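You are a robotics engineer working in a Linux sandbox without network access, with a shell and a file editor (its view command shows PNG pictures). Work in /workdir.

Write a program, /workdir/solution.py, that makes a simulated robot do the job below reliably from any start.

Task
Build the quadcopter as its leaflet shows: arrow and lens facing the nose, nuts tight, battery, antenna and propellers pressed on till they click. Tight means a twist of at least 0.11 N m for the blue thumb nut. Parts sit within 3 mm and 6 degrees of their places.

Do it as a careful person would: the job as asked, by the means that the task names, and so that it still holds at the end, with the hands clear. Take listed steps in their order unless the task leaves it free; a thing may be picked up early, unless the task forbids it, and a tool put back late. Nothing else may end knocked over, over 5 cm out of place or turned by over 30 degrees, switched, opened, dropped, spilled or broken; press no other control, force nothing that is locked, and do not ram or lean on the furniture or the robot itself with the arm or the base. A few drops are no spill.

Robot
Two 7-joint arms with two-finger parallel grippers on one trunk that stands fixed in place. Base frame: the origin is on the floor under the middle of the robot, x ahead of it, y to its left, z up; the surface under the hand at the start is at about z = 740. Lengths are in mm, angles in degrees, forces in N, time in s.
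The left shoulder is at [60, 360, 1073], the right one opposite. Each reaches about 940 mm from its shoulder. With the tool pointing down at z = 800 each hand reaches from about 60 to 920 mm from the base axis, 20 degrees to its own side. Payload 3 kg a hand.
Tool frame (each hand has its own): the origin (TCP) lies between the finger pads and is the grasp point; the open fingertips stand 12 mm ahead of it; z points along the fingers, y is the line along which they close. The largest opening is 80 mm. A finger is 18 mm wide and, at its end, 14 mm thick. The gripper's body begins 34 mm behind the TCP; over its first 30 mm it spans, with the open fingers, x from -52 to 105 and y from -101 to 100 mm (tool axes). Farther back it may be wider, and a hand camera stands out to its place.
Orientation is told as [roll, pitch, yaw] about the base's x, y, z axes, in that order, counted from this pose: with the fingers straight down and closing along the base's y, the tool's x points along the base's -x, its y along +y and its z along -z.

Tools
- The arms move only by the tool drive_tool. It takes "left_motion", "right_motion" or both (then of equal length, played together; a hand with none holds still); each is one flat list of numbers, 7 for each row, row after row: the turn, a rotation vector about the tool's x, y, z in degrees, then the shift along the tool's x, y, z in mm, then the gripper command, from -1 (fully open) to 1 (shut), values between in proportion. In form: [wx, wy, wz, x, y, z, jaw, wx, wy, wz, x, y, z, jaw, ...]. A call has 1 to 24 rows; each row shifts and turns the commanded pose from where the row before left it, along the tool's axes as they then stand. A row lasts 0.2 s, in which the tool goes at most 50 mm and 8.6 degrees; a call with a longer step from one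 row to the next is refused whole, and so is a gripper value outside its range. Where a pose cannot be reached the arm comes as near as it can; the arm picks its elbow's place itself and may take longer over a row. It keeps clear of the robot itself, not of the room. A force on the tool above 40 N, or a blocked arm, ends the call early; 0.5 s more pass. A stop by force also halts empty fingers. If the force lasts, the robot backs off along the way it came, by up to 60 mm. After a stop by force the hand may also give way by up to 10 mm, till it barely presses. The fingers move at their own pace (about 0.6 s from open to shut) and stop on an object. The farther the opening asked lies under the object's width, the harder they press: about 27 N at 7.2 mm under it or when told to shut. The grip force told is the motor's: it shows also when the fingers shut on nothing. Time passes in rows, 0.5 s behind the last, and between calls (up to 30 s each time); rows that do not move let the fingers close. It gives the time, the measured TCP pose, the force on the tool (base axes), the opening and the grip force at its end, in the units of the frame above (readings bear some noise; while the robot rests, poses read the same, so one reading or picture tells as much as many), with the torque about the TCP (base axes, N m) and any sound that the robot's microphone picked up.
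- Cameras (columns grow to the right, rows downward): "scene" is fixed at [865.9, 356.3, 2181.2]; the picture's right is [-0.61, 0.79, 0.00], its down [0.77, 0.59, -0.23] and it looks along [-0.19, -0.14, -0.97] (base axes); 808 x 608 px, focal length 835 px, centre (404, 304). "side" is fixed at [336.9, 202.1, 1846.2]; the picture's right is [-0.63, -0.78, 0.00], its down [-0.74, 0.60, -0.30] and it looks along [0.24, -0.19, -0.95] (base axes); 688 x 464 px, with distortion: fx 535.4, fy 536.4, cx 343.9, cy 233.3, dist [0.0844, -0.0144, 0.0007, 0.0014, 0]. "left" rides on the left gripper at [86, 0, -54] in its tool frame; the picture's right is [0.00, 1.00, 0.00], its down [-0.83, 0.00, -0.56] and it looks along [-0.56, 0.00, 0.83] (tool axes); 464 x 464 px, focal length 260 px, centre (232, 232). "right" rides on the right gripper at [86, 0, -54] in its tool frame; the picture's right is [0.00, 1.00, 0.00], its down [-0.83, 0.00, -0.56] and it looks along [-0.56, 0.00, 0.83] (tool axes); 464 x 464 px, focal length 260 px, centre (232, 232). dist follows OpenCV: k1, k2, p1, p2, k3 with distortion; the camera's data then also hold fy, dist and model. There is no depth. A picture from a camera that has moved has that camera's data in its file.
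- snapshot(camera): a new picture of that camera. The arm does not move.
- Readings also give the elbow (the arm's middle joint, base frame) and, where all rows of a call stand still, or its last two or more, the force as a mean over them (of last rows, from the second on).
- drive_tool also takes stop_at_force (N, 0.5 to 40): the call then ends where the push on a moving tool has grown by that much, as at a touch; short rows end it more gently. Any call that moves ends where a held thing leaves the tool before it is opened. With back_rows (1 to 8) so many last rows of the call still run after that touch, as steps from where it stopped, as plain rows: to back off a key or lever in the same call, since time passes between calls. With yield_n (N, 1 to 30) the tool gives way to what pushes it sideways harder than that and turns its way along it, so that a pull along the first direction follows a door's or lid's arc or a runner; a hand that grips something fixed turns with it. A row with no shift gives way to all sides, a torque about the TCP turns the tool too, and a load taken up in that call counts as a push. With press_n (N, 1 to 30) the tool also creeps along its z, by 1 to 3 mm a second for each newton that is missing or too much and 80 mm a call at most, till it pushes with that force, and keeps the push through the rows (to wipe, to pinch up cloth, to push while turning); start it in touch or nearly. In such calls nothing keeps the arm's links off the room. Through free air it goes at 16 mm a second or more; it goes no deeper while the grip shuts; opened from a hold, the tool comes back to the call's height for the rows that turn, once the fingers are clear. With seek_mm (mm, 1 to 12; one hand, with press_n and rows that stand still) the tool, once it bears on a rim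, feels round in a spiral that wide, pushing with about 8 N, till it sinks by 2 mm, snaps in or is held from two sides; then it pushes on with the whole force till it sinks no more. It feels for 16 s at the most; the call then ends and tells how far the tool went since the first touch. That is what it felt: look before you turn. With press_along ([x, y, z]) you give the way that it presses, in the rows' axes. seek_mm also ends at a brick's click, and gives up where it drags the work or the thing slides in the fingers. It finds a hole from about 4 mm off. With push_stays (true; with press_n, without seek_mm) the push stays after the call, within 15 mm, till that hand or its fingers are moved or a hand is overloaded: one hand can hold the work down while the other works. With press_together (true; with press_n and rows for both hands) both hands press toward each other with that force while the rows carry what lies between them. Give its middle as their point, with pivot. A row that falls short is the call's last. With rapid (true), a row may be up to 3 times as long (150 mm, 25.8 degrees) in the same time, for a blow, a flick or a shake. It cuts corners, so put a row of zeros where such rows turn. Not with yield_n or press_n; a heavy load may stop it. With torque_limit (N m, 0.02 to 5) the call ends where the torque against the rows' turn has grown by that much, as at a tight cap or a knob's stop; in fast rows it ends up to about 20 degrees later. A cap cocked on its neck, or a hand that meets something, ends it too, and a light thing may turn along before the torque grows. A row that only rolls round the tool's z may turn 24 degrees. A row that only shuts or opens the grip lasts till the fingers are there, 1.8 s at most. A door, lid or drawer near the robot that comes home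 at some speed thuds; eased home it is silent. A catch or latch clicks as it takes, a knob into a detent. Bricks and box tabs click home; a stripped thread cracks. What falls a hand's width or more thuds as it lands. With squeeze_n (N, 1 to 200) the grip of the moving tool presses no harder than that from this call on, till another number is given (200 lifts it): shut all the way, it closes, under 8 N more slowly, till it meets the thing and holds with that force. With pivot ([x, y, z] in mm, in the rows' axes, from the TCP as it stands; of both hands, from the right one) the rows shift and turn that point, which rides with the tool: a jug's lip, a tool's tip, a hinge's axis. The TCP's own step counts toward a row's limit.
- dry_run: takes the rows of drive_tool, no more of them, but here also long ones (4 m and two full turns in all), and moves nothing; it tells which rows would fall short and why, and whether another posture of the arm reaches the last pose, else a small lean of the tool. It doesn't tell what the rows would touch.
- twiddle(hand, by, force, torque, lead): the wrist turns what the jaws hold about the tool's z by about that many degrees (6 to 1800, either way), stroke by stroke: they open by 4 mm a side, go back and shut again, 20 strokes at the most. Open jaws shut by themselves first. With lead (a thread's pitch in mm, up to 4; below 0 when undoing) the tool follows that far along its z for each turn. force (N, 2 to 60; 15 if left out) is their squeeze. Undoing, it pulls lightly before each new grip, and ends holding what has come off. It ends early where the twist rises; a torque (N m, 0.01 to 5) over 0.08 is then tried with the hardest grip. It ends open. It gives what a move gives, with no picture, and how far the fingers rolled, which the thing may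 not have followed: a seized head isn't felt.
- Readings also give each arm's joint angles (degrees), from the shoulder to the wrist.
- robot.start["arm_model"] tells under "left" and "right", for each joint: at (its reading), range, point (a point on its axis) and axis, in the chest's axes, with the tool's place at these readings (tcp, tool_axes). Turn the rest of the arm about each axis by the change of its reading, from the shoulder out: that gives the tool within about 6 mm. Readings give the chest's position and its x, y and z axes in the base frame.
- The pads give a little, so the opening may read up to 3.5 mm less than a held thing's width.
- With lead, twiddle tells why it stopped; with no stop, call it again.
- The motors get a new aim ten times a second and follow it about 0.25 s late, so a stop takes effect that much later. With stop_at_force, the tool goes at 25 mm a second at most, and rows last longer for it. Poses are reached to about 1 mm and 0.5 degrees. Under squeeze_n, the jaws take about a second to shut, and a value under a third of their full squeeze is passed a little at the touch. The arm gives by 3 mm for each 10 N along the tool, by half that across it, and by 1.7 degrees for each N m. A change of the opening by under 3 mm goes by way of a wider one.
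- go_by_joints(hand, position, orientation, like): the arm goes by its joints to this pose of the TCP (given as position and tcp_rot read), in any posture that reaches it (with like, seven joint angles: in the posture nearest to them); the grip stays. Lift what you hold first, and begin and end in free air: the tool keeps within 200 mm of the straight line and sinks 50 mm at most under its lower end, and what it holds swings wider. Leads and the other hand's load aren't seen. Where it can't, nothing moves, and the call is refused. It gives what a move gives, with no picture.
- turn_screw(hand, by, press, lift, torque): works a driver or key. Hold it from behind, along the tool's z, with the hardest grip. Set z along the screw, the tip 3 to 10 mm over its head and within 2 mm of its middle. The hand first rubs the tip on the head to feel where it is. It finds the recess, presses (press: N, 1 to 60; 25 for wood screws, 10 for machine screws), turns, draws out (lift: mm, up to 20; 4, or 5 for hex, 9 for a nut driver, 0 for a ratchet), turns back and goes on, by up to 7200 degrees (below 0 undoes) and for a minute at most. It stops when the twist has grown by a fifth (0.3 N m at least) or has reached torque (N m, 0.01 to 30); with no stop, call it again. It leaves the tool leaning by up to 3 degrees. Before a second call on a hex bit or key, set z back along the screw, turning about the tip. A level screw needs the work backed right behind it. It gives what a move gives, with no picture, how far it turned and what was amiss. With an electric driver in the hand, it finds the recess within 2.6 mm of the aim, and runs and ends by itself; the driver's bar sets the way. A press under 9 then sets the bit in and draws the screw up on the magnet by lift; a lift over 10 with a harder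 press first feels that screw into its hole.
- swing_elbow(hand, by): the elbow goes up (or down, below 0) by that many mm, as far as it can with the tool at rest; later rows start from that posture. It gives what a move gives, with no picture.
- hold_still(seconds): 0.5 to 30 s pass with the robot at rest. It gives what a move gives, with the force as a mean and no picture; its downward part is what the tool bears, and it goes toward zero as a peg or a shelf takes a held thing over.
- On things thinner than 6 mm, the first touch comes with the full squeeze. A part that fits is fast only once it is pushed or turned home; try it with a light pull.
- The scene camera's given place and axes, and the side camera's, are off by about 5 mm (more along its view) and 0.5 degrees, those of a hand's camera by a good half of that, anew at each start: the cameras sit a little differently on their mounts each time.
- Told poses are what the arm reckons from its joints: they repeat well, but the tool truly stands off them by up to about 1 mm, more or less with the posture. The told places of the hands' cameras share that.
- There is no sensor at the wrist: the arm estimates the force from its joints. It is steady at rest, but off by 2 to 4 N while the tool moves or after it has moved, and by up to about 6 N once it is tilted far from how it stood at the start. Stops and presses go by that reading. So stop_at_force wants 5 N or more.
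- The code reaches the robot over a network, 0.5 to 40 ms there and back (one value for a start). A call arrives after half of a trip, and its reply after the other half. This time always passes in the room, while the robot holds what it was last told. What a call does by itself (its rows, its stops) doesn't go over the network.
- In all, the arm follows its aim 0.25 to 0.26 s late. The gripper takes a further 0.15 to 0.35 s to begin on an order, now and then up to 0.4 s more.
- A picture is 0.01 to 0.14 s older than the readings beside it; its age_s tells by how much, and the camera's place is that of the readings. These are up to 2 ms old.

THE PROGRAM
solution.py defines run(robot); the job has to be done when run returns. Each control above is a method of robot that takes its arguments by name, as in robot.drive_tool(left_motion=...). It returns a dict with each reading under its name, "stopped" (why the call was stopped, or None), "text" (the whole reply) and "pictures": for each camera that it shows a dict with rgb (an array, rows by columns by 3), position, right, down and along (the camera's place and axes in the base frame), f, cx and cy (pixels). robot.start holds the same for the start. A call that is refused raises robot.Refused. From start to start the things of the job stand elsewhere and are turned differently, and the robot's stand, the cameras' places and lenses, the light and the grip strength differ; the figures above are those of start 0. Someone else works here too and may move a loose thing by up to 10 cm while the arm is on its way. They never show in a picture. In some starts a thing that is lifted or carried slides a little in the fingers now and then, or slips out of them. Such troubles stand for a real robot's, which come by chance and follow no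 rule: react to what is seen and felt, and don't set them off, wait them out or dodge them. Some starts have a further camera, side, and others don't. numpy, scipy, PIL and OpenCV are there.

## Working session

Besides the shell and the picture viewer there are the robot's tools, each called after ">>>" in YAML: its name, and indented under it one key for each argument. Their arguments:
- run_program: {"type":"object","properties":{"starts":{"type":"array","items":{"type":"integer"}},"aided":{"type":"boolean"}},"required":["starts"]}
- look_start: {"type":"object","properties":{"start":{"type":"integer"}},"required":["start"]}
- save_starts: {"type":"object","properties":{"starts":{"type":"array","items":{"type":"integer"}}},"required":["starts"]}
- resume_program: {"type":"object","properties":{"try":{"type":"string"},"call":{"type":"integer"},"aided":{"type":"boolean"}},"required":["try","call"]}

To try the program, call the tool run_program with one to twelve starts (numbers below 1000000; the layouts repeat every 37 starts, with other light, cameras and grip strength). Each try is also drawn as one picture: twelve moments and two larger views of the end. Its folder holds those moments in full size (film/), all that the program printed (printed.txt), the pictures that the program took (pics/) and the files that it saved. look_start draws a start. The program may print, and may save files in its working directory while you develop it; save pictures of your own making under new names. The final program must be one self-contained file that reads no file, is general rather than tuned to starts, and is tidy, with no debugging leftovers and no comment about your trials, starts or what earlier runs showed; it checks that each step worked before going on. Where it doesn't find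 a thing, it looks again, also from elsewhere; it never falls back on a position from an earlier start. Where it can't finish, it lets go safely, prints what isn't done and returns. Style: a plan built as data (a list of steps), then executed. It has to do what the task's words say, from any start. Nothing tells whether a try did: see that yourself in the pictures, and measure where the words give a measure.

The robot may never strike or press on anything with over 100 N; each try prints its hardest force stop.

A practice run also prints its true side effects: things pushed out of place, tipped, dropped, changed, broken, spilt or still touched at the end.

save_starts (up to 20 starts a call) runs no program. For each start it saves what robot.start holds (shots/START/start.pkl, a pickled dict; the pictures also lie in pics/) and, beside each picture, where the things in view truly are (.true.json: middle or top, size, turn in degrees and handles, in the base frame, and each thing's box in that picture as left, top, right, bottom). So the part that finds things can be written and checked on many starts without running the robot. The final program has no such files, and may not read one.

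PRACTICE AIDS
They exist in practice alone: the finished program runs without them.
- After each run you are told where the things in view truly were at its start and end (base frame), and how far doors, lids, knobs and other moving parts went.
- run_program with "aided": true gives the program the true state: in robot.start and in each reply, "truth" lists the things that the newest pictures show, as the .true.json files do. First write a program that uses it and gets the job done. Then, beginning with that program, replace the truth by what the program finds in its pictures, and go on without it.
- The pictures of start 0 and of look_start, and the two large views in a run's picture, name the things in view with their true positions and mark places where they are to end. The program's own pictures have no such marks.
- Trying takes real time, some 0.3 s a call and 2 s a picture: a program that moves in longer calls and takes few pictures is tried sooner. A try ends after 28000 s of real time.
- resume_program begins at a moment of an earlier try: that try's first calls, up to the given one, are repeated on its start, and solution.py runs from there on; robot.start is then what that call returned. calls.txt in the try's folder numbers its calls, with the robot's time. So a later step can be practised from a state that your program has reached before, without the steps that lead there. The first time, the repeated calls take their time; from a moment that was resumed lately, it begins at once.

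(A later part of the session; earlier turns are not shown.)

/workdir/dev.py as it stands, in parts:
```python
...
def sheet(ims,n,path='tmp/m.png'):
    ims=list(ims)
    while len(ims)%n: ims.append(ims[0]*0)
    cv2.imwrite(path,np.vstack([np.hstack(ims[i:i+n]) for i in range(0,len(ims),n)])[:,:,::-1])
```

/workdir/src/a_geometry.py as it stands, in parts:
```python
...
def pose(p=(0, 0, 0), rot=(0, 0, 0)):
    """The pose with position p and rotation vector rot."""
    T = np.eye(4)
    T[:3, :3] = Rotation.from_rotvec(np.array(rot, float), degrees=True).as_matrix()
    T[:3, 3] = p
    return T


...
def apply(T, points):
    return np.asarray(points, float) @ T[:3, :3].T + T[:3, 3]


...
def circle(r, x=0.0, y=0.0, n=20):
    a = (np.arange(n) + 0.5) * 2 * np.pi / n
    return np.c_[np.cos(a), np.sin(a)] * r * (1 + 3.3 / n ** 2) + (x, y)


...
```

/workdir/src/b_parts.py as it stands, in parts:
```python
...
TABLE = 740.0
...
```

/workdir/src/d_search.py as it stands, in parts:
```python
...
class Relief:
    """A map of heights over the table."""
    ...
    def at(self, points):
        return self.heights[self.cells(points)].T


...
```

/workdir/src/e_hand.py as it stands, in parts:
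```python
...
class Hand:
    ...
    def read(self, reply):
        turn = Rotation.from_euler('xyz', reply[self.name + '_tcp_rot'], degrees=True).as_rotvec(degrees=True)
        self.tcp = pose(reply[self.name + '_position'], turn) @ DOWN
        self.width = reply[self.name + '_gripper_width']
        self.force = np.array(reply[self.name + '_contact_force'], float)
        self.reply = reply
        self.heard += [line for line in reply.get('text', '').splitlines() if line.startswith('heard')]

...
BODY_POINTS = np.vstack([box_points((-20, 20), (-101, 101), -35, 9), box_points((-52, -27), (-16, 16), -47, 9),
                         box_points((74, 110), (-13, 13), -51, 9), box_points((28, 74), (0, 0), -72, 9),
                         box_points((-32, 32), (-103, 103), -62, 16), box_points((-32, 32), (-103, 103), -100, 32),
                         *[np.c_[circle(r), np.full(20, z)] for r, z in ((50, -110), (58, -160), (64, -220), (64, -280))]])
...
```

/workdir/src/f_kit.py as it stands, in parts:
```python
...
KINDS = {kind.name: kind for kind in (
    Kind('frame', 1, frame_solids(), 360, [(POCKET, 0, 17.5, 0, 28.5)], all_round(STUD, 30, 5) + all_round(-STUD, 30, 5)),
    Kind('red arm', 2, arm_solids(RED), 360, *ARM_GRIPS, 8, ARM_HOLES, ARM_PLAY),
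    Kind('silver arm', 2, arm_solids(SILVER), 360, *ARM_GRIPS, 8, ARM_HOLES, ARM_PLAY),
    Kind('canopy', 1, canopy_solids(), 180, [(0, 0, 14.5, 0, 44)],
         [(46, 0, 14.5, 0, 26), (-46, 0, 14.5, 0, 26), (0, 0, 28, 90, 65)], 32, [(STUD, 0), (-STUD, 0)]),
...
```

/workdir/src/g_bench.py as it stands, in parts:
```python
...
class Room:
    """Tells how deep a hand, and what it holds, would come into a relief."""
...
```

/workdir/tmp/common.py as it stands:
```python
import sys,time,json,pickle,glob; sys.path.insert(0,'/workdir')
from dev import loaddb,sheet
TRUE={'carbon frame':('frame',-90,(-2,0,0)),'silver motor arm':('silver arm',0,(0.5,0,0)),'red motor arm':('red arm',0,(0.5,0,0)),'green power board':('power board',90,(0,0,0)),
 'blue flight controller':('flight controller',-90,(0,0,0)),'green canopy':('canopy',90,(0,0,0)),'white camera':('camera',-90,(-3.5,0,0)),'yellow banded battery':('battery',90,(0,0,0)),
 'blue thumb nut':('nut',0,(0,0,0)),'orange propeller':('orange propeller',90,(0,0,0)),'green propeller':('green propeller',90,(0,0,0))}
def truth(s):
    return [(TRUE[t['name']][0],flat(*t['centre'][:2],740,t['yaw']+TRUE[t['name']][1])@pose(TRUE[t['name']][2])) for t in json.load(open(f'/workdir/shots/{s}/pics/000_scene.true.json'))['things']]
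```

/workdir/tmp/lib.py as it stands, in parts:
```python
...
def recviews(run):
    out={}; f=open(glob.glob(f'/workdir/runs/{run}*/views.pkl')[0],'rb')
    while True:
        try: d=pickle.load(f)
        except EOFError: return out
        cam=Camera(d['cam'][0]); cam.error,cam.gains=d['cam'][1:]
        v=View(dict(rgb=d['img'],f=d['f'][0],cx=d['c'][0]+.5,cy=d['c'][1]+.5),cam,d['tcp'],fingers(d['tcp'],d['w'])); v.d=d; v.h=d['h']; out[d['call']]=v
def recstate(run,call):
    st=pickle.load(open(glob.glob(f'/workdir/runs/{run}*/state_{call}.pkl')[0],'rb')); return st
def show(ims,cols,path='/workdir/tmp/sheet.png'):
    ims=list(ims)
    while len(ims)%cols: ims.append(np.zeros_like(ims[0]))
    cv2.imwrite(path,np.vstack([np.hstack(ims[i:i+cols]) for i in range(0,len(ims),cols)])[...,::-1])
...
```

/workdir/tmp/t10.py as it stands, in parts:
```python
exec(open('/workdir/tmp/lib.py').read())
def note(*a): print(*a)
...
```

```bash
cd /workdir; head -c 1500 runs/028_start10/calls.txt; echo; grep -E "search frame|SETBACK" runs/028_start10/log.txt | head; grep -E "search frame" runs/028_start{6,14,16,21,25}/log.txt | cut -c1-200; echo; awk '/STEP click battery/,0' runs/028_start25/log.txt | cut -c1-220 | head -60
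```

```text
1 1.4 s drive_tool
2 3.1 s drive_tool
3 3.1 s snapshot
4 3.1 s snapshot
5 4.4 s drive_tool
6 4.4 s snapshot
7 4.4 s snapshot
8 7.0 s drive_tool
9 7.0 s snapshot
10 7.0 s snapshot
11 8.3 s drive_tool
12 8.3 s snapshot
13 8.4 s snapshot
14 10.3 s drive_tool
15 10.3 s snapshot
16 10.3 s snapshot
17 11.7 s drive_tool
18 11.7 s snapshot
19 11.7 s snapshot
20 13.8 s drive_tool
21 13.8 s snapshot
22 13.8 s snapshot
23 15.2 s drive_tool
24 15.2 s snapshot
25 15.2 s snapshot
26 23.2 s drive_tool
27 25.3 s drive_tool
28 25.3 s snapshot
29 25.4 s snapshot
30 26.7 s drive_tool
31 26.7 s snapshot
32 26.7 s snapshot
33 29.2 s drive_tool
34 29.2 s snapshot
35 29.3 s snapshot
36 30.6 s drive_tool
37 30.6 s snapshot
38 30.6 s snapshot
39 32.5 s drive_tool
40 32.5 s snapshot
41 32.6 s snapshot
42 33.9 s drive_tool
43 33.9 s snapshot
44 33.9 s snapshot
45 36.1 s drive_tool
46 36.1 s snapshot
47 36.1 s snapshot
48 37.4 s drive_tool
49 37.4 s snapshot
50 37.4 s snapshot
51 45.4 s drive_tool
52 47.7 s drive_tool
53 47.7 s snapshot
54 47.7 s snapshot
55 49.0 s drive_tool
56 49.1 s snapshot
57 49.1 s snapshot
58 51.6 s drive_tool
59 51.6 s snapshot
60 51.6 s snapshot
61 53.0 s drive_tool
62 53.0 s snapshot
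63 53.0 s snapshot
64 54.9 s drive_tool
65 54.9 s snapshot
66 54.9 s snapshot
67 56.2 s drive_tool
68 56.3 s snapshot
69 56.3 s snapshot
70 58.4 s drive_tool
71 58.4 s snapshot
72 58.4 s snapshot
73 59.8 s drive_tool
74 59.8 s snapshot
75 59.8 s snapshot
76 67.7 s drive_tool
77 69.7 s drive_tool
7
[25 15s] search frame True 1 [(0.3, array([562., -5.])), (0.05, array([233., 256.]))]
[25 15s] search frame True 3 [(0.3, array([562., -5.])), (0.06, array([223., 62.]))]
[25 15s] SETBACK the frame is not to be seen
[50 37s] search frame True 1 [(0.31, array([562., -4.])), (0.16, array([ 975., -664.]))]
[50 37s] search frame True 3 [(0.31, array([562., -4.])), (0.19, array([ 970., -667.]))]
[50 37s] SETBACK the frame is not to be seen
[75 60s] search frame True 1 [(0.31, array([563., -4.])), (0.04, array([981., 616.]))]
[75 60s] search frame True 3 [(0.34, array([562., -6.])), (0.06, array([236., 652.]))]
[75 60s] SETBACK the frame is not to be seen
[100 82s] search frame True 1 [(0.28, array([563., -5.])), (0.04, array([233., 83.]))]
runs/028_start6/log.txt:[25 15s] search frame True 1 [(0.47, array([647., 64.])), (0.06, array([673., 68.]))]
runs/028_start6/log.txt:[32 34s] search frame True 1 [(0.24, array([648., 64.])), (0.07, array([652., 51.]))]
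runs/028_start6/log.txt:[32 34s] search frame True 3 [(0.24, array([648., 64.])), (0.11, array([648., 57.]))]
runs/028_start6/log.txt:[39 51s] search frame True 1 [(0.65, array([649., 64.])), (0.1, array([564., 184.]))]
runs/028_start6/log.txt:[39 51s] search frame True 1 [(0.64, array([648., 65.])), (0.1, array([ 227., -151.]))]
runs/028_start14/log.txt:[25 15s] search frame True 1 [(0.25, array([590., 35.])), (0.05, array([246., 482.]))]
runs/028_start14/log.txt:[25 15s] search frame True 3 [(0.36, array([595., 34.])), (0.05, array([239., 231.]))]
runs/028_start14/log.txt:[32 36s] search frame True 1 [(0.31, array([591., 37.])), (0.08, array([579., 37.]))]
runs/028_start14/log.txt:[32 36s] search frame True 3 [(0.31, array([591., 37.])), (0.09, array([586., 37.]))]
runs/028_start14/log.txt:[39 52s] search frame True 1 [(0.25, array([588., 36.])), (0.06, array([551., 159.]))]
runs/028_start14/log.txt:[39 52s] search frame True 3 [(0.25, array([588., 36.])), (0.06, array([586., 22.]))]
runs/028_start14/log.txt:[39 52s] search frame True 1 [(0.58, array([590., 34.])), (0.05, array([250., 211.]))]
runs/028_start16/log.txt:[25 16s] search frame True 1 [(0.39, array([666., -65.])), (0.05, array([692., -67.]))]
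runs/028_start16/log.txt:[32 35s] search frame True 1 [(0.22, array([661., -65.])), (0.06, array([662., -76.]))]
runs/028_start16/log.txt:[32 35s] search frame True 3 [(0.22, array([661., -65.])), (0.07, array([669., -76.]))]
runs/028_start16/log.txt:[39 53s] search frame True 1 [(0.44, array([663., -68.])), (0.05, array([561., -6.]))]
runs/028_start16/log.txt:[39 53s] search frame True 1 [(0.7, array([664., -67.])), (0.08, array([690., -67.]))]
runs/028_start21/log.txt:[25 16s] search frame True 1 [(0.36, array([620., -66.])), (0.06, array([644., -66.]))]
runs/028_start21/log.txt:[25 16s] search frame True 3 [(0.36, array([620., -66.])), (0.08, array([1021., -623.]))]
runs/028_start21/log.txt:[50 39s] search frame True 1 [(0.5, array([620., -66.])), (0.07, array([645., -66.]))]
runs/028_start21/log.txt:[57 59s] search frame True 1 [(0.28, array([618., -68.])), (0.04, array([ 657., -110.]))]
runs/028_start21/log.txt:[57 59s] search frame True 3 [(0.28, array([618., -68.])), (0.04, array([ 665., -118.]))]
runs/028_start21/log.txt:[64 75s] search frame True 1 [(0.26, array([614., -71.])), (0.09, array([616., -84.]))]
runs/028_start21/log.txt:[64 75s] search frame True 3 [(0.29, array([622., -69.])), (0.09, array([616., -84.]))]
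runs/028_start21/log.txt:[64 75s] search frame True 1 [(0.66, array([617., -70.])), (0.07, array([643., -70.]))]
runs/028_start25/log.txt:[25 16s] search frame True 1 [(0.57, array([471., -35.])), (0.12, array([483., -32.]))]
runs/028_start25/log.txt:[32 35s] search frame True 1 [(0.43, array([471., -35.])), (0.07, array([484., -35.]))]
runs/028_start25/log.txt:[39 51s] search frame True 1 [(0.3, array([473., -35.])), (0.05, array([466., -10.]))]
runs/028_start25/log.txt:[39 51s] search frame True 3 [(0.3, array([473., -35.])), (0.07, array([469., -20.]))]
runs/028_start25/log.txt:[39 51s] search frame True 1 [(0.63, array([472., -36.])), (0.07, array([469., -11.]))]

[471 767s] STEP click battery
[471 767s] fetch battery [ 933.72 -316.59] None
[471 767s] shift battery right [ 2.39 5.17 20.32 -23.55 42.31 68.08] -15.00 805.50
[474 777s] sight battery [0.67 0.79 0.2 0.01 0.03 0.52] 0.70 0.69
[476 779s] sight battery [ 0.33 0.09 0.34 0. 0.01 -0.08] 0.76 0.87
[478 782s] down [ 0.02 0.67 -0.53 0.2 0.11 -0.04] [-0.3 0.8 0.6] None
[479 784s] shut 63.60 58 [-0.6 -0.2 0.6]
[481 787s] SETBACK the fingers missed the battery
[481 787s] fetch battery [ 932.38 -316.64] None
[481 787s] shift battery right [ 1.96 5.35 20.32 -29.62 37.37 59.44] -30.00 770.52
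[483 789s] sight battery [-0.09 0.31 -0.31 0. -0.02 -0.45] 0.80 0.80
[485 790s] sight battery [ 0.16 -0.12 0.07 -0.06 -0. -0.09] 0.83 0.87
[487 794s] down [-0.24 -0. -0.22 0.29 -0.05 -0.1 ] [0.5 0. 0.3] None
[488 796s] shut 64.20 58 [ 1.2 -0.7 0.8]
[490 799s] SETBACK the fingers missed the battery
[490 799s] fetch battery [ 932.21 -316.75] None
[490 799s] shift battery right [ 1.96 5.35 20.32 -29.62 37.37 59.44] -30.00 799.30
[492 801s] sight battery [-0.23 -0.33 -0.05 0.04 0. 0.15] 0.81 0.81
[494 803s] sight battery [ 0.07 -0.09 0.09 -0.04 0.01 -0.04] 0.83 0.84
[496 806s] down [ 0.57 0.82 -0.17 -0.34 0.04 -0.17] [-0.2 1.8 1.7] None
[497 808s] shut 64.10 58 [-0.2 1.4 3.1]
[499 811s] SETBACK the fingers missed the battery
[499 811s] fetch battery [ 932.59 -316.53] None
[499 811s] shift battery right [ 1.96 5.35 20.32 -29.62 37.37 59.44] -30.00 802.20
[501 813s] sight battery [-0.68 0.3 -0.11 0.04 -0.01 0.14] 0.81 0.80
[503 814s] sight battery [-0.01 -0.1 -0.01 -0.05 0. -0.09] 0.83 0.86
[505 818s] down [ 0.24 -0.2 -0.27 -0.01 -0.11 0.3 ] [-1.3 0.8 0.4] None
[506 820s] shut 64.40 58 [-1.3 0.1 0.1]
[508 822s] SETBACK the fingers missed the battery
[508 822s] fetch battery [ 933. -317.12] None
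[508 822s] shift battery right [ 1.96 5.35 20.32 -29.62 37.37 59.44] -30.00 782.29
[510 824s] sight battery [ 0.77 -0.28 0.01 0.05 -0. -0.07] 0.80 0.80
[512 826s] sight battery [ 0.04 -0.04 -0.04 -0.07 0.01 -0.11] 0.84 0.88
[514 830s] down [ 1.07 -0.15 -0.63 0.06 0.1 -0.21] [-0.2 0. 0.7] None
[515 831s] shut 64.20 58 [0.5 0.2 0.1]
[517 834s] SETBACK the fingers missed the battery
[517 834s] fetch battery [ 932.57 -316.35] None
[517 834s] shift battery right [ 1.96 5.35 20.32 -29.62 37.37 59.44] -30.00 809.63
[519 836s] sight battery [-0.33 -0.09 0.04 0.1 -0.01 0.11] 0.80 0.81
[521 838s] sight battery [ 0.13 0.01 0.17 -0.05 0.01 -0.06] 0.83 0.85
[523 841s] down [ 0.47 -0.79 -0.56 -0.01 -0.04 0. ] [-0.2 -0.3 1.1] None
[524 843s] shut 64.20 58 [-0.4 0.6 2. ]
[526 846s] SETBACK the fingers missed the battery
[526 846s] fetch battery [ 932.78 -316.41] None
[526 846s] shift battery right [ 1.96 5.35 20.32 -29.62 37.37 59.44] -30.00 810.66
[528 848s] sight battery [ 0.58 -0.43 -0.13 0.04 -0.01 0.07] 0.80 0.80
[530 849s] sight battery [ 0.02 -0.03 0.07 -0.05 0. -0.01] 0.82 0.84
[532 853s] down [ 0.76 0.03 -0.18 -0.02 -0.03 0.11] [-0.3 1.2 1.1] None
[533 855s] shut 64.20 58 [0.1 2.1 0.4]
[535 858s] SETBACK the fingers missed the battery
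[535 858s] SAVED battery
[535 858s] STEP withdraw
[537 867s] SAVED end
[537 867s] LEFT ['battery']
```

```bash
cd /workdir; cat > tmp/t20.py <<'E'
exec(open('/workdir/tmp/lib.py').read())
import sys
V=recviews(sys.argv[1]); calls=[int(a) for a in sys.argv[3:]]
ims=[]
for c in calls:
    k=min(V,key=lambda k:abs(k-c)); im=V[k].image.astype(np.uint8).copy(); cv2.putText(im,str(k),(5,20),0,0.7,(255,255,0),2); ims.append(im)
show(ims,int(sys.argv[2]))
E
python tmp/t20.py 028_start25 3 474 476 483 485 492 494; ls shots/25/pics; ls runs/028_start25/film
```

```text
000_left.json
000_left.png
000_left.true.json
000_right.json
000_right.png
000_right.true.json
000_scene.json
000_scene.png
000_scene.true.json
000_side.json
000_side.png
000_side.true.json
00_0s.png
01_26s.png
02_88s.png
03_115s.png
04_162s.png
05_206s.png
06_292s.png
07_368s.png
08_508s.png
09_630s.png
10_823s.png
11_867s.png
```

View /workdir/tmp/sheet.png

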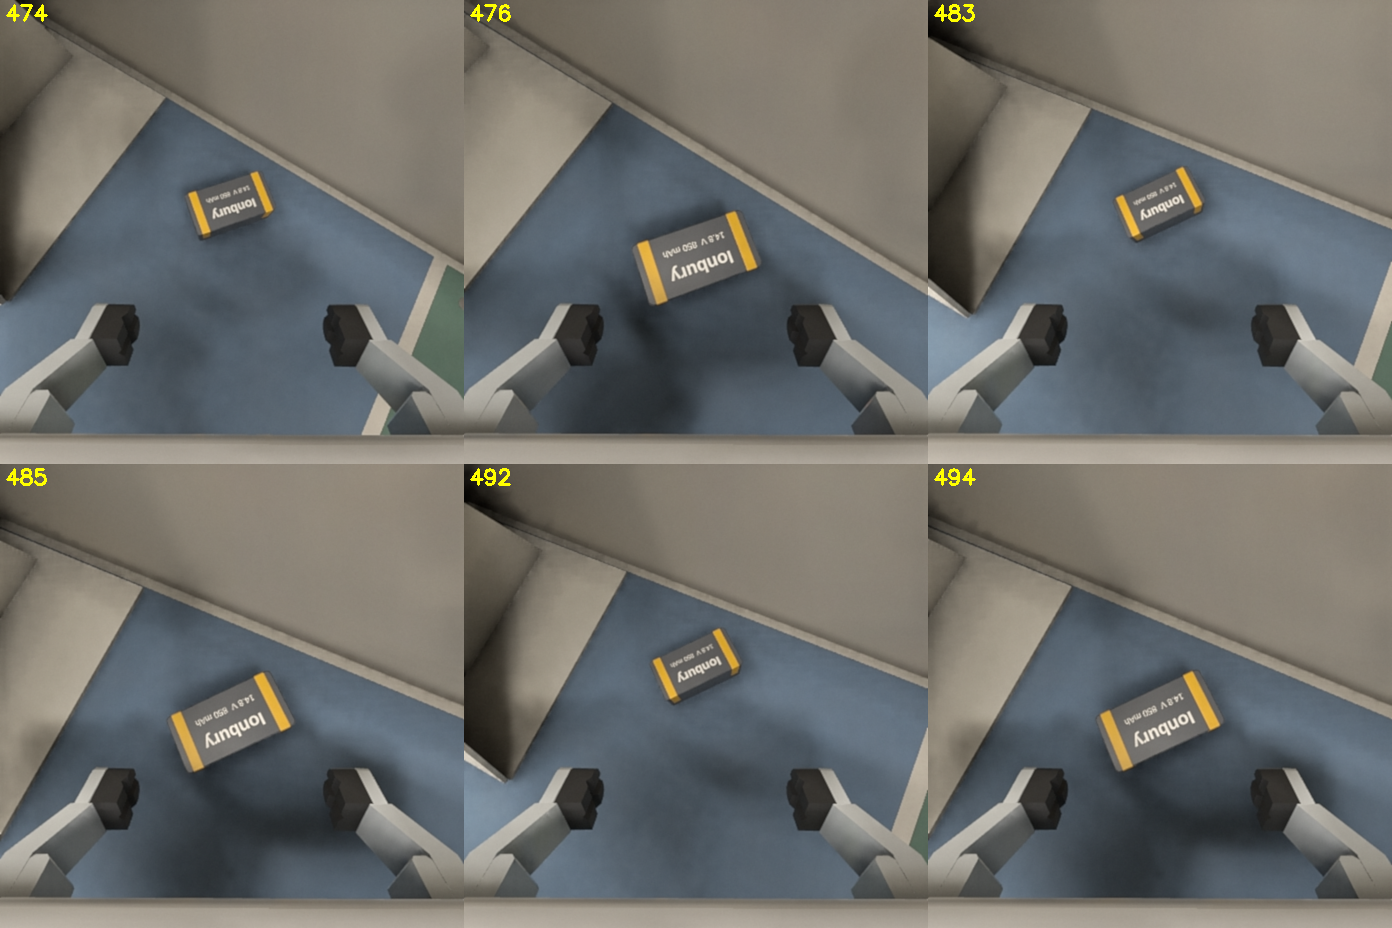

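```bash
cd /workdir; ls runs/028_start25/state*; cat > tmp/t21.py <<'E'
exec(open('/workdir/tmp/lib.py').read())
import sys
st=recstate(sys.argv[1],int(sys.argv[2])); V=recviews(sys.argv[1]); k=min(V,key=lambda k:abs(k-int(sys.argv[3]))); v=V[k]
R=Relief(st['furn']); H=R.heights
im=cv2.applyColorMap(np.clip(H*0.8,0,255).astype(np.uint8),cv2.COLORMAP_JET)[...,::-1].copy(); im[H==0]=255
S=3; im=cv2.resize(im,None,fx=S,fy=S,interpolation=cv2.INTER_NEAREST)
def px(p): return ((p[:,:2]-R.LOW)/R.CELL*S+S/2)[:,::-1].astype(int)
for n,T in st['loose']:
    K=KINDS[n.rstrip('*')]
    for p in px(apply(T,K.top)): cv2.circle(im,tuple(p.tolist()),1,(120,120,120),-1)
G=v.tcp@pose((0,0,float(sys.argv[4])))
room=Room(R,[])
P=apply(G,BODY_POINTS); d=room.far.at(P)+3+TABLE-P[:,2]
for p,q in zip(px(P),d): cv2.circle(im,tuple(p.tolist()),2,(255,0,255) if q>0 else (0,0,0),-1)
print(P[d>0].round(),d[d>0].round(),BODY_POINTS[d>0].round())
cv2.imwrite('/workdir/tmp/sheet.png',im[::-1,::-1][:1100,300:1750,::-1])
E
python tmp/t21.py 028_start25 471 485 40
```

```text
runs/028_start25/state_103.pkl
runs/028_start25/state_124.pkl
runs/028_start25/state_171.pkl
runs/028_start25/state_194.pkl
runs/028_start25/state_218.pkl
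runs/028_start25/state_243.pkl
runs/028_start25/state_281.pkl
runs/028_start25/state_338.pkl
runs/028_start25/state_39.pkl
runs/028_start25/state_394.pkl
runs/028_start25/state_424.pkl
runs/028_start25/state_437.pkl
runs/028_start25/state_471.pkl
runs/028_start25/state_535.pkl
runs/028_start25/state_537.pkl
runs/028_start25/state_57.pkl
runs/028_start25/state_83.pkl
[[ 875. -237.  809.]] [73.] [[  20. -101.  -35.]]
```

View /workdir/tmp/sheet.png

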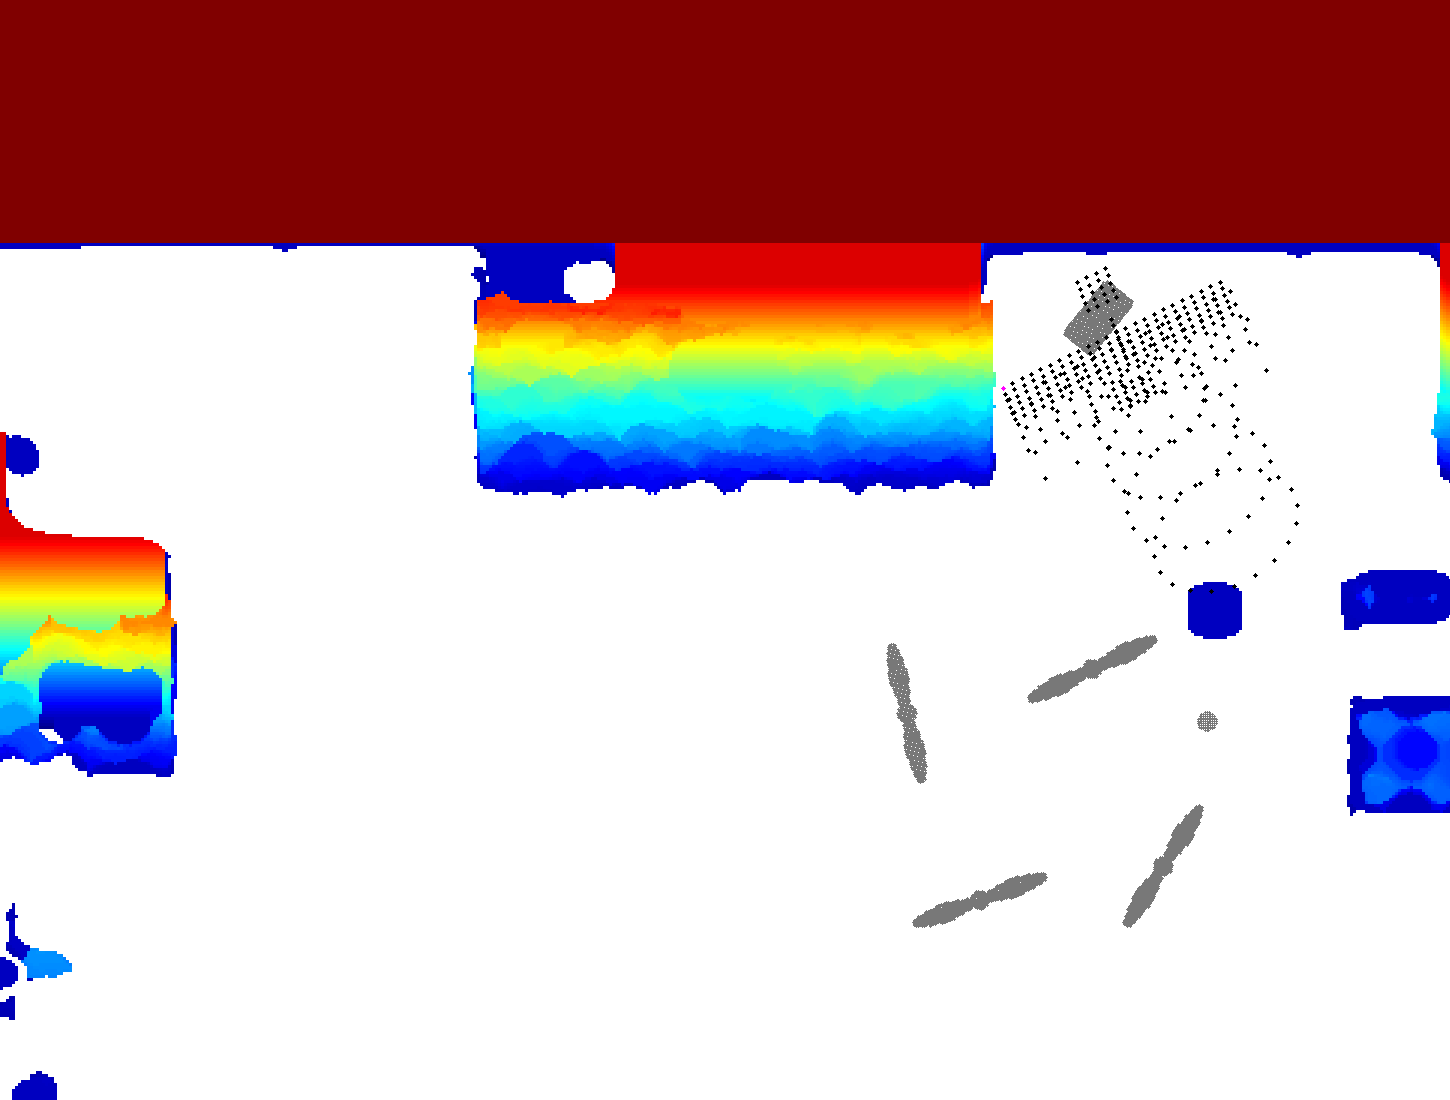

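```bash
cd /workdir; grep -n "SETBACK" runs/028_start14/log.txt; awk '/STEP click front right prop/,0' runs/028_start14/log.txt | cut -c1-200 | head -60
```

```text
144:[199 289s] SETBACK the flight controller did not stay where it was laid
356:[566 870s] SETBACK the fingers missed the orange propeller
401:[616 939s] SETBACK the orange propeller is not where it was
405:[641 957s] SETBACK no orange propeller is to be seen
409:[666 981s] SETBACK no orange propeller is to be seen
413:[691 1004s] SETBACK no orange propeller is to be seen
417:[716 1026s] SETBACK no orange propeller is to be seen
421:[741 1049s] SETBACK no orange propeller is to be seen
425:[766 1072s] SETBACK no orange propeller is to be seen
[557 854s] STEP click front right propeller
[557 854s] fetch orange propeller [ 609.27 -397.79] (329.43 327.94 right)
[557 854s] shift orange propeller right [-30.39 0. 14.57 0. -10. 0. ] 0.00 4.51
[559 860s] sight orange propeller [-0.22 0.86 0.29 -0. -0.09 -0.35] 0.94 0.95
[561 861s] sight orange propeller [-0.01 -0.43 0.02 -0.01 -0.06 -0.03] 0.87 0.86
[563 864s] down [-0.75 -0.1 -0.88 0.05 -0.25 -0.23] [0. 1.1 1.1] None
[564 866s] shut 0.50 16 [-4.1 8.9 16.2]
[566 870s] SETBACK the fingers missed the orange propeller
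[566 870s] fetch orange propeller [675.81 -92.96] (2.03 0.54 right)
[568 872s] sight orange propeller [ 1.88 0.08 0.74 -0. 0.08 -0.23] 0.98 0.98
[570 874s] sight orange propeller [ 0.06 -0.36 -0.13 -0. 0.1 0. ] 0.91 0.91
[572 877s] down [-0.24 -0.28 0.11 0.3 0.09 -0.17] [-0.6 0.1 0.3] None
[573 879s] shut 15.20 15.80 [-0.2 -0.6 0.6]
[574 879s] held [-0.35 0.42 0.31 -0.09 0.09 -0.04] 0.85 [ 0.07 -0.06 13.37 0.27 0.61 -179.79]
[577 882s] load [-0.12 0.01 -0.09 -0.18 0.05 -0.03] 0.95 0.10 480
[577 882s] drone [ 0.34 0.41 -0.08 0.09 0.08 0.53] 0.78 [ 0.77 0.8 0.7 -1. 0.7 0.73 -1. 0.87 0.73 0.83 -1. 0.98 -1. ]
[579 884s] load [-0.05 -0.03 -0.01 -0.47 -0. -0.03] 0.95 0.13 480
[579 884s] drone [ 0.02 0.26 -0.12 0.01 -0. -0.04] 0.76 [ 0.76 0.78 0.66 -1. 0.7 0.78 -1. 0.86 0.7 0.79 -1. 0.96 -1. ]
[580 886s] line [ 0.29 0.04 -0. -0.26 -0.24 0.29]
[581 890s] lower [-0.3 -0.23 0.8 -0.26 -0.14 0.29] [1.2 0.7 2.6] True ['heard: snap']
[582 890s] load [-0.11 -0.03 -0.05 -0.54 0.12 -0.01] 0.94 0.16 480
[586 894s] drone [ 0.5 0.05 0.56 -0.05 -0.02 0.03] 0.80 [ 0.7 0.81 0.7 -1. 0.71 0.73 -1. 0.86 0.74 0.79 -1. 0.98 -1. 0.92]
[586 894s] RESULT front right propeller [-0.19 -0.04 0.43 -0.38 0.27 0.16] 0.92 347
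[586 894s] SAVED front right propeller
[586 894s] STEP click front left propeller
[586 894s] fetch green propeller [ 642.71 -297.67] (1.22 0.10 right)
[588 897s] sight green propeller [ 0.72 0.99 0.7 0. -0.09 -0.05] 0.97 0.97
[590 898s] sight green propeller [-0.1 -0.01 -0.04 0. -0.13 0.04] 0.96 0.95
[592 902s] down [-0.04 0.07 0.56 0.01 0.12 -0.07] [ 0.1 -0.4 0.4] None
[593 903s] shut 15.20 15.80 [-0.1 0.5 1.6]
[594 903s] held [-0.38 0.21 0.01 0.08 0.06 0.03] 0.85 [ 0.32 0.06 13.23 -0.49 -0.04 0.04]
[597 906s] load [ 0.02 0. -0.02 -0.05 -0.01 -0.01] 0.67 0.04 467
[597 906s] drone [-1.25 -0.02 -0.55 0.06 -0.03 -0.27] 0.78 [ 0.84 0.82 0.84 0.78 -1. 0.67 -1. 0.86 0.72 0.85 -1. 0.62 -1. -1. ]
[599 909s] load [-0.01 -0. -0. -0.08 -0. -0. ] 0.82 0.03 467
[599 909s] drone [-0.14 -0.19 -0.02 -0.13 0.02 -0.05] 0.75 [ 0.8 0.83 0.81 0.76 -1. 0.68 -1. 0.85 0.61 0.76 -1. 0.71 -1. -1. ]
[600 910s] line [ 0.64 -0.14 -0.49 0.12 0.07 -0.07]
[601 912s] line [-0.11 -0.17 0.62 -0.18 -0.13 0.03]
[602 915s] lower [-0.06 -0.35 1.12 -0.18 -0.13 -0.07] [0.2 0.1 2.6] True ['heard: snap']
[603 915s] load [-0.02 0. 0.01 -0.12 0.02 0.02] 0.84 0.05 467
[607 919s] drone [-0.01 0.15 0.17 0.1 -0.05 0.02] 0.80 [ 0.84 0.9 0.79 0.78 -1. 0.7 -1. 0.89 0.7 0.85 -1. 0.67 -1. -1. 0.86]
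[607 919s] RESULT front left propeller [ 0.18 0.01 0.33 -0.1 -0.25 -0.11] 0.86 339
[607 919s] SAVED front left propeller
[607 919s] STEP click rear left propeller
[607 919s] fetch orange propeller [ 609.04 -397.36] (325.93 324.21 right)
[607 919s] shift orange propeller right [-30.39 0. 14.57 -15.69 0. 179.32] 0.00 5.18
[609 924s] sight orange propeller [ 3.16 1.82 -0.26 0.01 0.15 -1.53] 0.11 0.11
[612 930s] search orange propeller True 1 [(0.18, array([ 602., -386.])), (0.13, array([ 577., -386.]))]
[612 930s] search orange propeller True 3 [(0.21, array([ 568., -386.])), (0.18, array([ 607., -386.]))]
[614 934s] search orange propeller True 1 [(0.2, array([ 619., -386.])), (0.17, array([ 577., -386.]))]
[614 934s] search orange propeller True 3 [(0.21, array([ 612., -386.])), (0.2, array([ 569., -386.]))]
[616 939s] search orange propeller True 1 [(0.18, array([ 619., -386.])), (0.16, array([ 579., -386.]))]
[616 939s] search orange propeller True 3 [(0.18, array([ 619., -386.])), (0.18, array([ 569., -385.]))]
[616 939s] SETBACK the orange propeller is not where it was
[641 957s] search orange propeller True 1 [(0.15, array([ 598., -390.])), (0.12, array([ 647., -390.]))]
[641 957s] search orange propeller True 3 [(0.18, array([ 605., -390.])), (0.14, array([ 636., -384.]))]
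[641 957s] search green propeller True 1 [(0.7, array([ 932., -244.])), (0.09, array([ 908., -201.]))]
[641 957s] SETBACK no orange propeller is to be seen
[666 981s] search orange propeller True 1 [(0.17, array([ 578., -386.])), (0.15, array([ 638., -387.]))]
[666 981s] search orange propeller True 3 [(0.17, array([ 570., -386.])), (0.17, array([ 646., -386.]))]
[666 981s] search green propeller True 1 [(0.71, array([ 932., -244.])), (0.15, array([ 940., -229.]))]
```

```bash
cd /workdir; python tmp/t20.py 028_start14 3 559 561 609 612 614 616; sed -n 125,150p runs/028_start14/log.txt | cut -c1-200
```

```text
[172 245s] line [ 0.48 0.61 0.13 -0.04 -0.19 0.16]
[173 246s] line [-0.19 -0.21 -0.17 0.06 -0.19 0.16]
[174 252s] lower [ 0.34 -0.36 0.13 -0.04 0.01 -0.14] [-0.3 1.7 6.8] False []
[175 252s] load [-0.02 -0.04 -0.01 -0.1 0.01 -0.06] 0.74 0.13 706
[179 256s] drone [-0.28 0.43 0.33 -0.05 -0.09 0.13] 0.73 [0.71 0.81 0.68 0.68 0.71 0.75]
[179 256s] RESULT power board [ 0.36 -0.14 0.06 -0.03 -0.08 -0.14] 0.75 416
[179 256s] SAVED power board
[179 256s] STEP lay flight controller
[179 256s] fetch flight controller [920.61 335.96] None
[179 256s] shift flight controller left [ 1.46 -5.46 14.23 29.36 38.26 -70.88] 15.00 17.52
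[181 262s] sight flight controller [ 2.34 -1.05 0.17 -0.02 -0. 0.16] 0.86 0.85
[183 263s] sight flight controller [-0.48 0.27 -0.26 0.01 -0. 0.06] 0.83 0.93
[185 266s] down [-0.2 -0.05 -0.15 -0.08 0.1 0.08] [-0.2 -0.5 -0.2] None
[186 268s] shut 33.10 34.30 [ 0.5 -0.3 1.4]
[187 268s] held [ 0.08 0.02 -0. 0. 0. 15. ] 0.35 [ -0. -5.73 14.79 35.34 35.33 -84.89]
[188 269s] place flight controller (3.49 [ 620. 100. 740. -0. -0. -120.] [615.04 102.87 754.79 -58.24 15.61 139.89]) 23
[190 274s] load [ 0.02 0.03 -0.12 0.01 -0.06 0.14] 0.90 0.13 30
[196 281s] sight flight controller [-0.17 1.01 -0.04 -0. -0. 0.33] 0.20 0.20
[199 289s] search flight controller True 1 [(0.81, array([625., 98.]))]
[199 289s] SETBACK the flight controller did not stay where it was laid
[199 289s] fetch flight controller [624.84 98.37] (1.50 0.33 left)
[201 293s] sight flight controller [ 0.22 -0.07 0.26 -0. -0.03 0.06] 0.79 0.79
[203 294s] sight flight controller [-0.15 -0.1 -0.23 0. -0.1 0.16] 0.81 0.85
[205 298s] down [-0.76 0.12 -0.86 -0.3 -0.27 -0.04] [-0.5 -0.3 2.3] None
[206 299s] shut 32.90 34.30 [-0.1 0.5 1.6]
[207 299s] held [ 0.33 0.29 0.28 0.01 -0.18 0. ] 0.78 [ 0.66 -0.07 14.39 -0.11 -0.19 0.03]
```

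View /workdir/tmp/sheet.png

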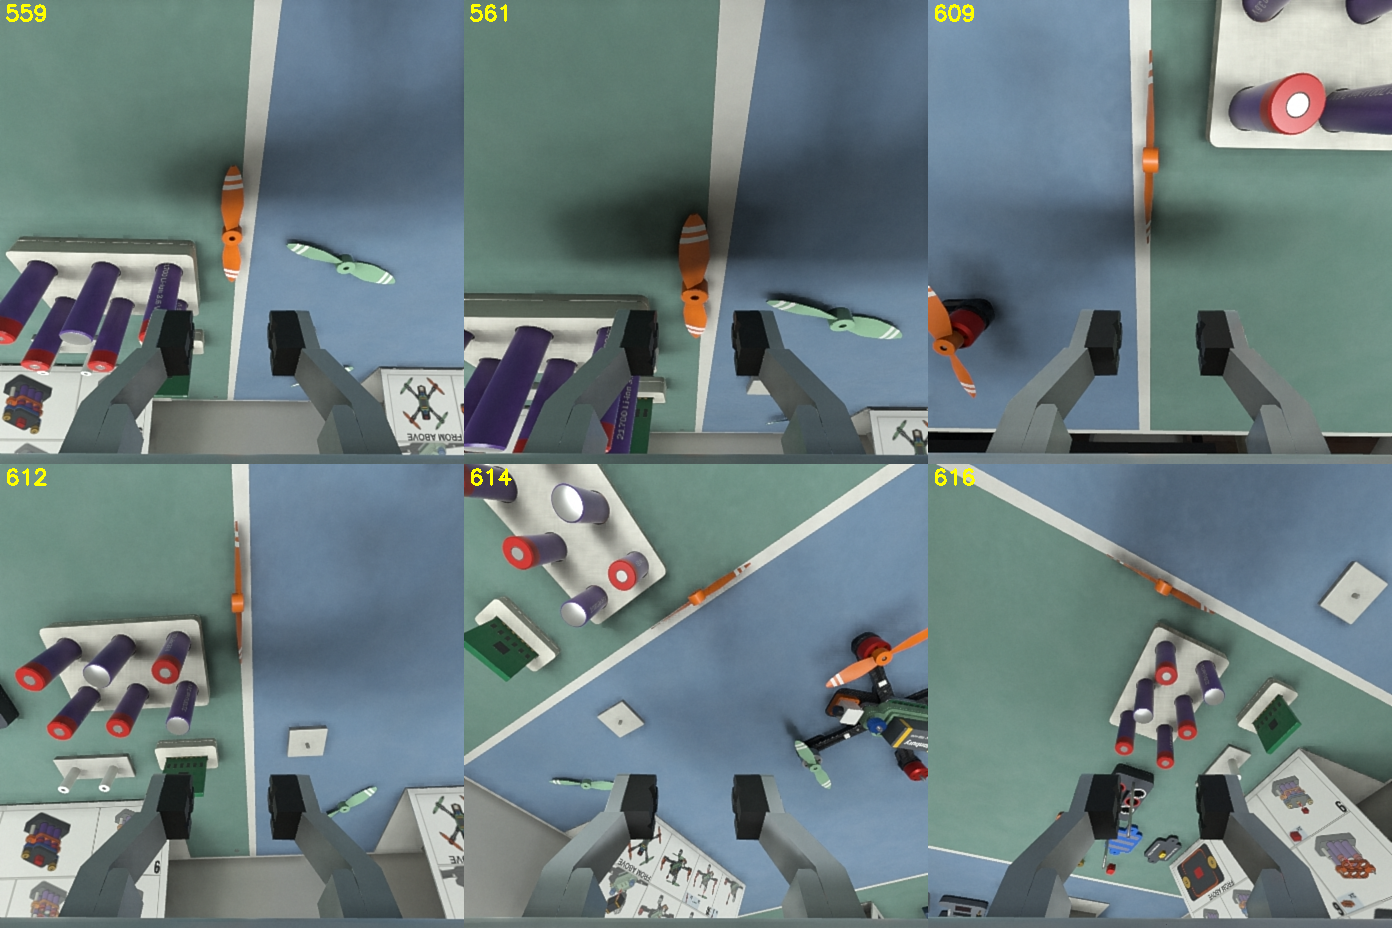

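```bash
cd /workdir; for s in 6 14 16 21 25; do echo == $s; awk '/STEP screw front/,/STEP tighten/' runs/028_start$s/log.txt | grep -E "STEP|held|lower|line|RESULT|SLID|SETB" | cut -c1-150; done
```

```text
== 6
[315 442s] STEP screw front nut
[324 458s] held [ 0.37 1.13 0.09 0.12 -0.01 -0. ] 0.60 [-0.94 -0.86 18.49 0.28 0.2 40.1 ]
[330 466s] line [-0.4 -0.7 0.45 0.44 0.13 0.3 ]
[331 467s] line [-0.07 0.58 -0.06 -0.06 0.1 -0.2 ]
[332 469s] line [ 0.42 -0.24 -0.26 -0.06 0.1 -0.2 ]
[333 470s] line [ 0.13 0.33 0.05 0.03 -0.47 0.3 ]
[334 473s] lower [ 0.13 0.32 14.35 0.03 -0.47 0.3 ] [-1. -0.3 0.1] True []
[341 479s] line [ 0.48 0.14 -0.15 -0.1 0.1 0.15]
[342 480s] line [-0.07 -0.05 0.05 -0.1 0.1 -0.45]
[343 484s] lower [ 0.18 0.15 4.05 -0.04 -0.11 -0.35] [-1.5 0.6 0.5] True []
[384 560s] RESULT front nut [-0.01 -0.02 0.43 -0.03 0.02 0. ] 0.88 120
[384 560s] STEP screw rear nut
[392 570s] held [1.38 0.16 0.09 0.26 0. 0. ] 0.56 [-1.56 -1.01 18.4 -0.48 0.12 39.93]
[398 578s] line [-0.14 -0.31 -0.02 0.16 0.14 -0.28]
[399 579s] line [-0.3 -0.51 -0.3 0.26 -0.43 0.23]
[400 581s] line [-0.1 0.2 0.07 -0.27 0.04 0.23]
[401 583s] lower [ 0.63 0.74 9.97 -0.27 0.04 0.23] [-1.2 0.2 -1.4] True []
[408 590s] line [-0.5 0.54 -0.69 -0.07 -0.13 0.14]
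[409 591s] line [-0.38 0.02 0.1 -0.17 0.3 -0.36]
[410 593s] line [-0.17 0. 0.21 -0.07 -0.13 0.14]
[411 595s] lower [ 0.91 -0.27 13.71 -0.07 -0.13 0.14] [-1.1 1.4 -0.3] True []
[418 602s] line [-0.37 0.08 -0.23 -0.2 0.09 -0.01]
[419 603s] line [ 0.7 -0.02 0.19 0.27 -0.31 0.49]
[420 605s] line [-0.09 -0.03 0.18 0.24 0.19 -0.01]
[421 608s] lower [ 1.3 0.72 3.98 -0.08 -0.21 0.09] [-2.4 -0.5 0. ] True []
[422 608s] SLID [-0.05 0.06 0.5 0.41 -0.07 0. ]
[462 688s] RESULT rear nut [ 0.05 0.01 0.5 -0.05 0.03 -0. ] 0.95 122
[462 688s] STEP tighten rear nut
== 14
[266 388s] STEP screw front nut
[275 403s] held [-0.01 1.12 0.11 0.29 -0.02 -0. ] 0.53 [-0.44 -0.97 19.11 -0.35 0.35 60.13]
[281 410s] line [-0.63 -0.25 0.52 0.15 0.12 -0.31]
[282 412s] line [-0.28 0.15 -0.58 0.15 0.13 0.19]
[283 414s] lower [-0.21 0.94 9.62 0.15 0.13 0.19] [-0.1 0.2 1.3] True []
[290 421s] line [-0.09 0.57 0.43 0.13 0.12 -0.45]
[291 422s] line [ 0.65 -0.22 -0.67 -0.03 -0.36 0.05]
[292 424s] line [ 0.41 -0.27 0.23 -0.12 -0.31 0.05]
[293 425s] line [-0.09 -0.28 -0.37 0.13 0.13 0.05]
[294 428s] lower [ 0.11 0.2 14.13 0.22 0.08 0.05] [-0.6 3.2 0.1] True []
[301 434s] line [ 0.35 0.03 0.4 -0.23 0.16 -0.06]
[302 436s] line [ 0.08 -0.44 -0.59 0.26 -0. -0.06]
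[303 437s] line [-0.36 0.04 -0.11 -0.43 -0.19 -0.15]
[304 439s] lower [ 0.58 0.72 14.19 -0.43 -0.19 -0.15] [0.4 1. 1.2] True []
[311 446s] line [ 0.21 -0.24 -0.35 -0.28 0.24 -0.06]
[312 447s] line [ 0.18 -0.12 0.76 0.24 -0.06 -0.06]
[313 449s] lower [-0.54 0.36 14.16 0.24 -0.06 -0.06] [1. 2.2 0.3] True []
[320 456s] line [-0.16 -0.27 0.77 0.27 0.05 0.38]
[321 457s] line [ 0.19 0.7 -0.35 -0.22 0.21 -0.12]
[322 459s] line [-0.01 -0.18 -0.24 -0.22 0.21 -0.12]
[323 462s] lower [ 0.35 1.03 4.26 -0.14 -0.06 -0.02] [0.4 1.2 1.7] True []
[324 462s] SLID [-0.29 -0.3 0.3 -1.6 1.14 -0.02]
[364 539s] RESULT front nut [ 0.02 -0. 0.29 -0.03 -0.02 0. ] 0.76 116
[364 539s] STEP screw rear nut
[372 549s] held [0.24 0.31 0.04 0.32 0.01 0. ] 0.62 [ 0.18 0.39 19.36 -0.29 0.16 60.3 ]
[378 556s] line [ 0.57 0.35 0.72 -0.33 0.02 0.08]
[379 558s] line [ 0.12 -0.18 -0.38 0.15 -0.14 0.08]
[380 561s] lower [-0.18 0.28 4.82 0.15 -0.14 0.08] [0.4 0.3 1.8] True []
[421 637s] RESULT rear nut [ 0.01 -0.02 0.38 -0.02 -0.01 -0. ] 0.85 119
[421 637s] STEP tighten rear nut
== 16
[328 491s] STEP screw front nut
[337 507s] held [ 0.26 0.59 0.04 -0.06 -0.01 -0. ] 0.60 [-0.33 -0.71 18.83 0.45 -0.18 39.89]
[343 515s] line [ 0.31 0.46 -0.25 -0.17 0.07 0.07]
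[344 517s] line [ 0.27 -0.29 -0.15 0.27 0.31 0.07]
[345 518s] line [-0.25 0.07 0.45 -0.03 0.06 0.07]
[346 522s] lower [-0.31 0.29 4.25 0.09 -0.1 -0.03] [1.4 1. 1.3] True []
[347 522s] SLID [ 0.25 0.09 0.09 0.2 -0.58 -0. ]
[387 605s] RESULT front nut [-0.06 -0.05 0.39 0.02 -0.02 -0. ] 0.64 118
[387 605s] STEP screw rear nut
[395 617s] held [ 0.04 1.05 0.05 -0.14 0.01 -0. ] 0.61 [ 0.03 -1.77 18.54 0.38 0.26 79.97]
[398 623s] SLID [-0.1 -0.05 0.36 -0.16 0.23 0. ]
[401 627s] line [ 0.01 0.42 0.1 0.18 0.25 -0.3 ]
[402 628s] line [-0.04 0.04 0.1 0.08 -0.34 0.2 ]
[403 631s] lower [ 0.2 -0.17 4.3 0.08 -0.34 0.2 ] [2.2 2.5 2.9] True []
[404 631s] SLID [ 0.15 0.33 -0.15 1.56 -0.47 -0.01]
[444 711s] RESULT rear nut [-0.03 -0.08 0.2 0.03 -0.04 0. ] 0.70 115
[444 711s] STEP tighten rear nut
== 21
[352 485s] STEP screw front nut
[362 502s] held [0.37 1.29 0.1 0.21 0.01 0. ] 0.53 [ 0.16 -1.77 18.99 -0.3 -0.15 99.95]
[368 511s] line [ 0.44 -0.17 0.28 0.02 0.08 0.2 ]
[369 512s] line [ 0.26 -0.13 0.18 0.03 0.07 -0.3 ]
[370 516s] lower [-0.66 -0.41 3.88 0.03 0.07 -0.3 ] [ 3.9 -0.6 0.1] True []
[411 597s] RESULT front nut [-0.01 -0.01 -0.05 0.01 -0.01 -0. ] 0.66 120
[411 597s] STEP screw rear nut
[419 609s] held [ 1.3 1.06 0.11 0.11 -0. 0. ] 0.49 [-0.62 -0.96 18.89 -0.01 0.12 59.91]
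[425 617s] line [-0.01 -0.16 0.25 -0.16 0.07 -0.06]
[426 620s] lower [ 0.7 0.43 13.36 -0.07 0.02 -0.06] [ 0.3 2.1 -2.4] True []
[433 626s] line [ 0.18 0.15 0.32 0.09 0.07 -0.26]
[434 628s] lower [ 0.5 0.67 14.42 0.09 0.07 -0.26] [ 0.8 -1.3 -1. ] True []
[441 635s] line [-0.25 0.08 -0.23 0.08 0.05 0.35]
[442 638s] lower [ 0.48 -0.11 3.57 -0.07 -0.22 -0.15] [ 0.7 0.2 -0.6] True []
[483 715s] RESULT rear nut [-0.03 -0.02 0.23 -0.01 -0.07 0. ] 0.71 119
[483 715s] STEP tighten rear nut
== 25
[281 414s] STEP screw front nut
[290 430s] held [ 0.35 -0.58 0.02 0.02 0. 0. ] 0.54 [ 0.24 0.33 18.41 -0.22 -0.02 19.67]
[296 438s] line [-0.08 -0.28 0. -0.03 -0.17 0.05]
[297 441s] lower [-0.1 -0.07 4.7 0.06 -0.14 -0.05] [ 1. -0.5 0.7] True []
[338 522s] RESULT front nut [-0.03 -0.02 0.45 -0.01 -0.01 -0. ] 0.75 114
[338 522s] STEP screw rear nut
[346 532s] held [ 0.36 -0.07 0. 0. 0. -0. ] 0.35 [ 0.01 0.03 19.29 -0.35 0.41 79.89]
[352 542s] line [ 0.02 0.17 0.58 0.25 -0.02 -0.01]
[353 545s] lower [-0.37 0.59 4.18 0.25 -0.02 -0.01] [-1.3 -1.2 -0.2] True []
[394 624s] RESULT rear nut [ 0.03 0.01 0.46 -0.05 -0.01 0. ] 0.82 115
[394 624s] STEP tighten rear nut
```

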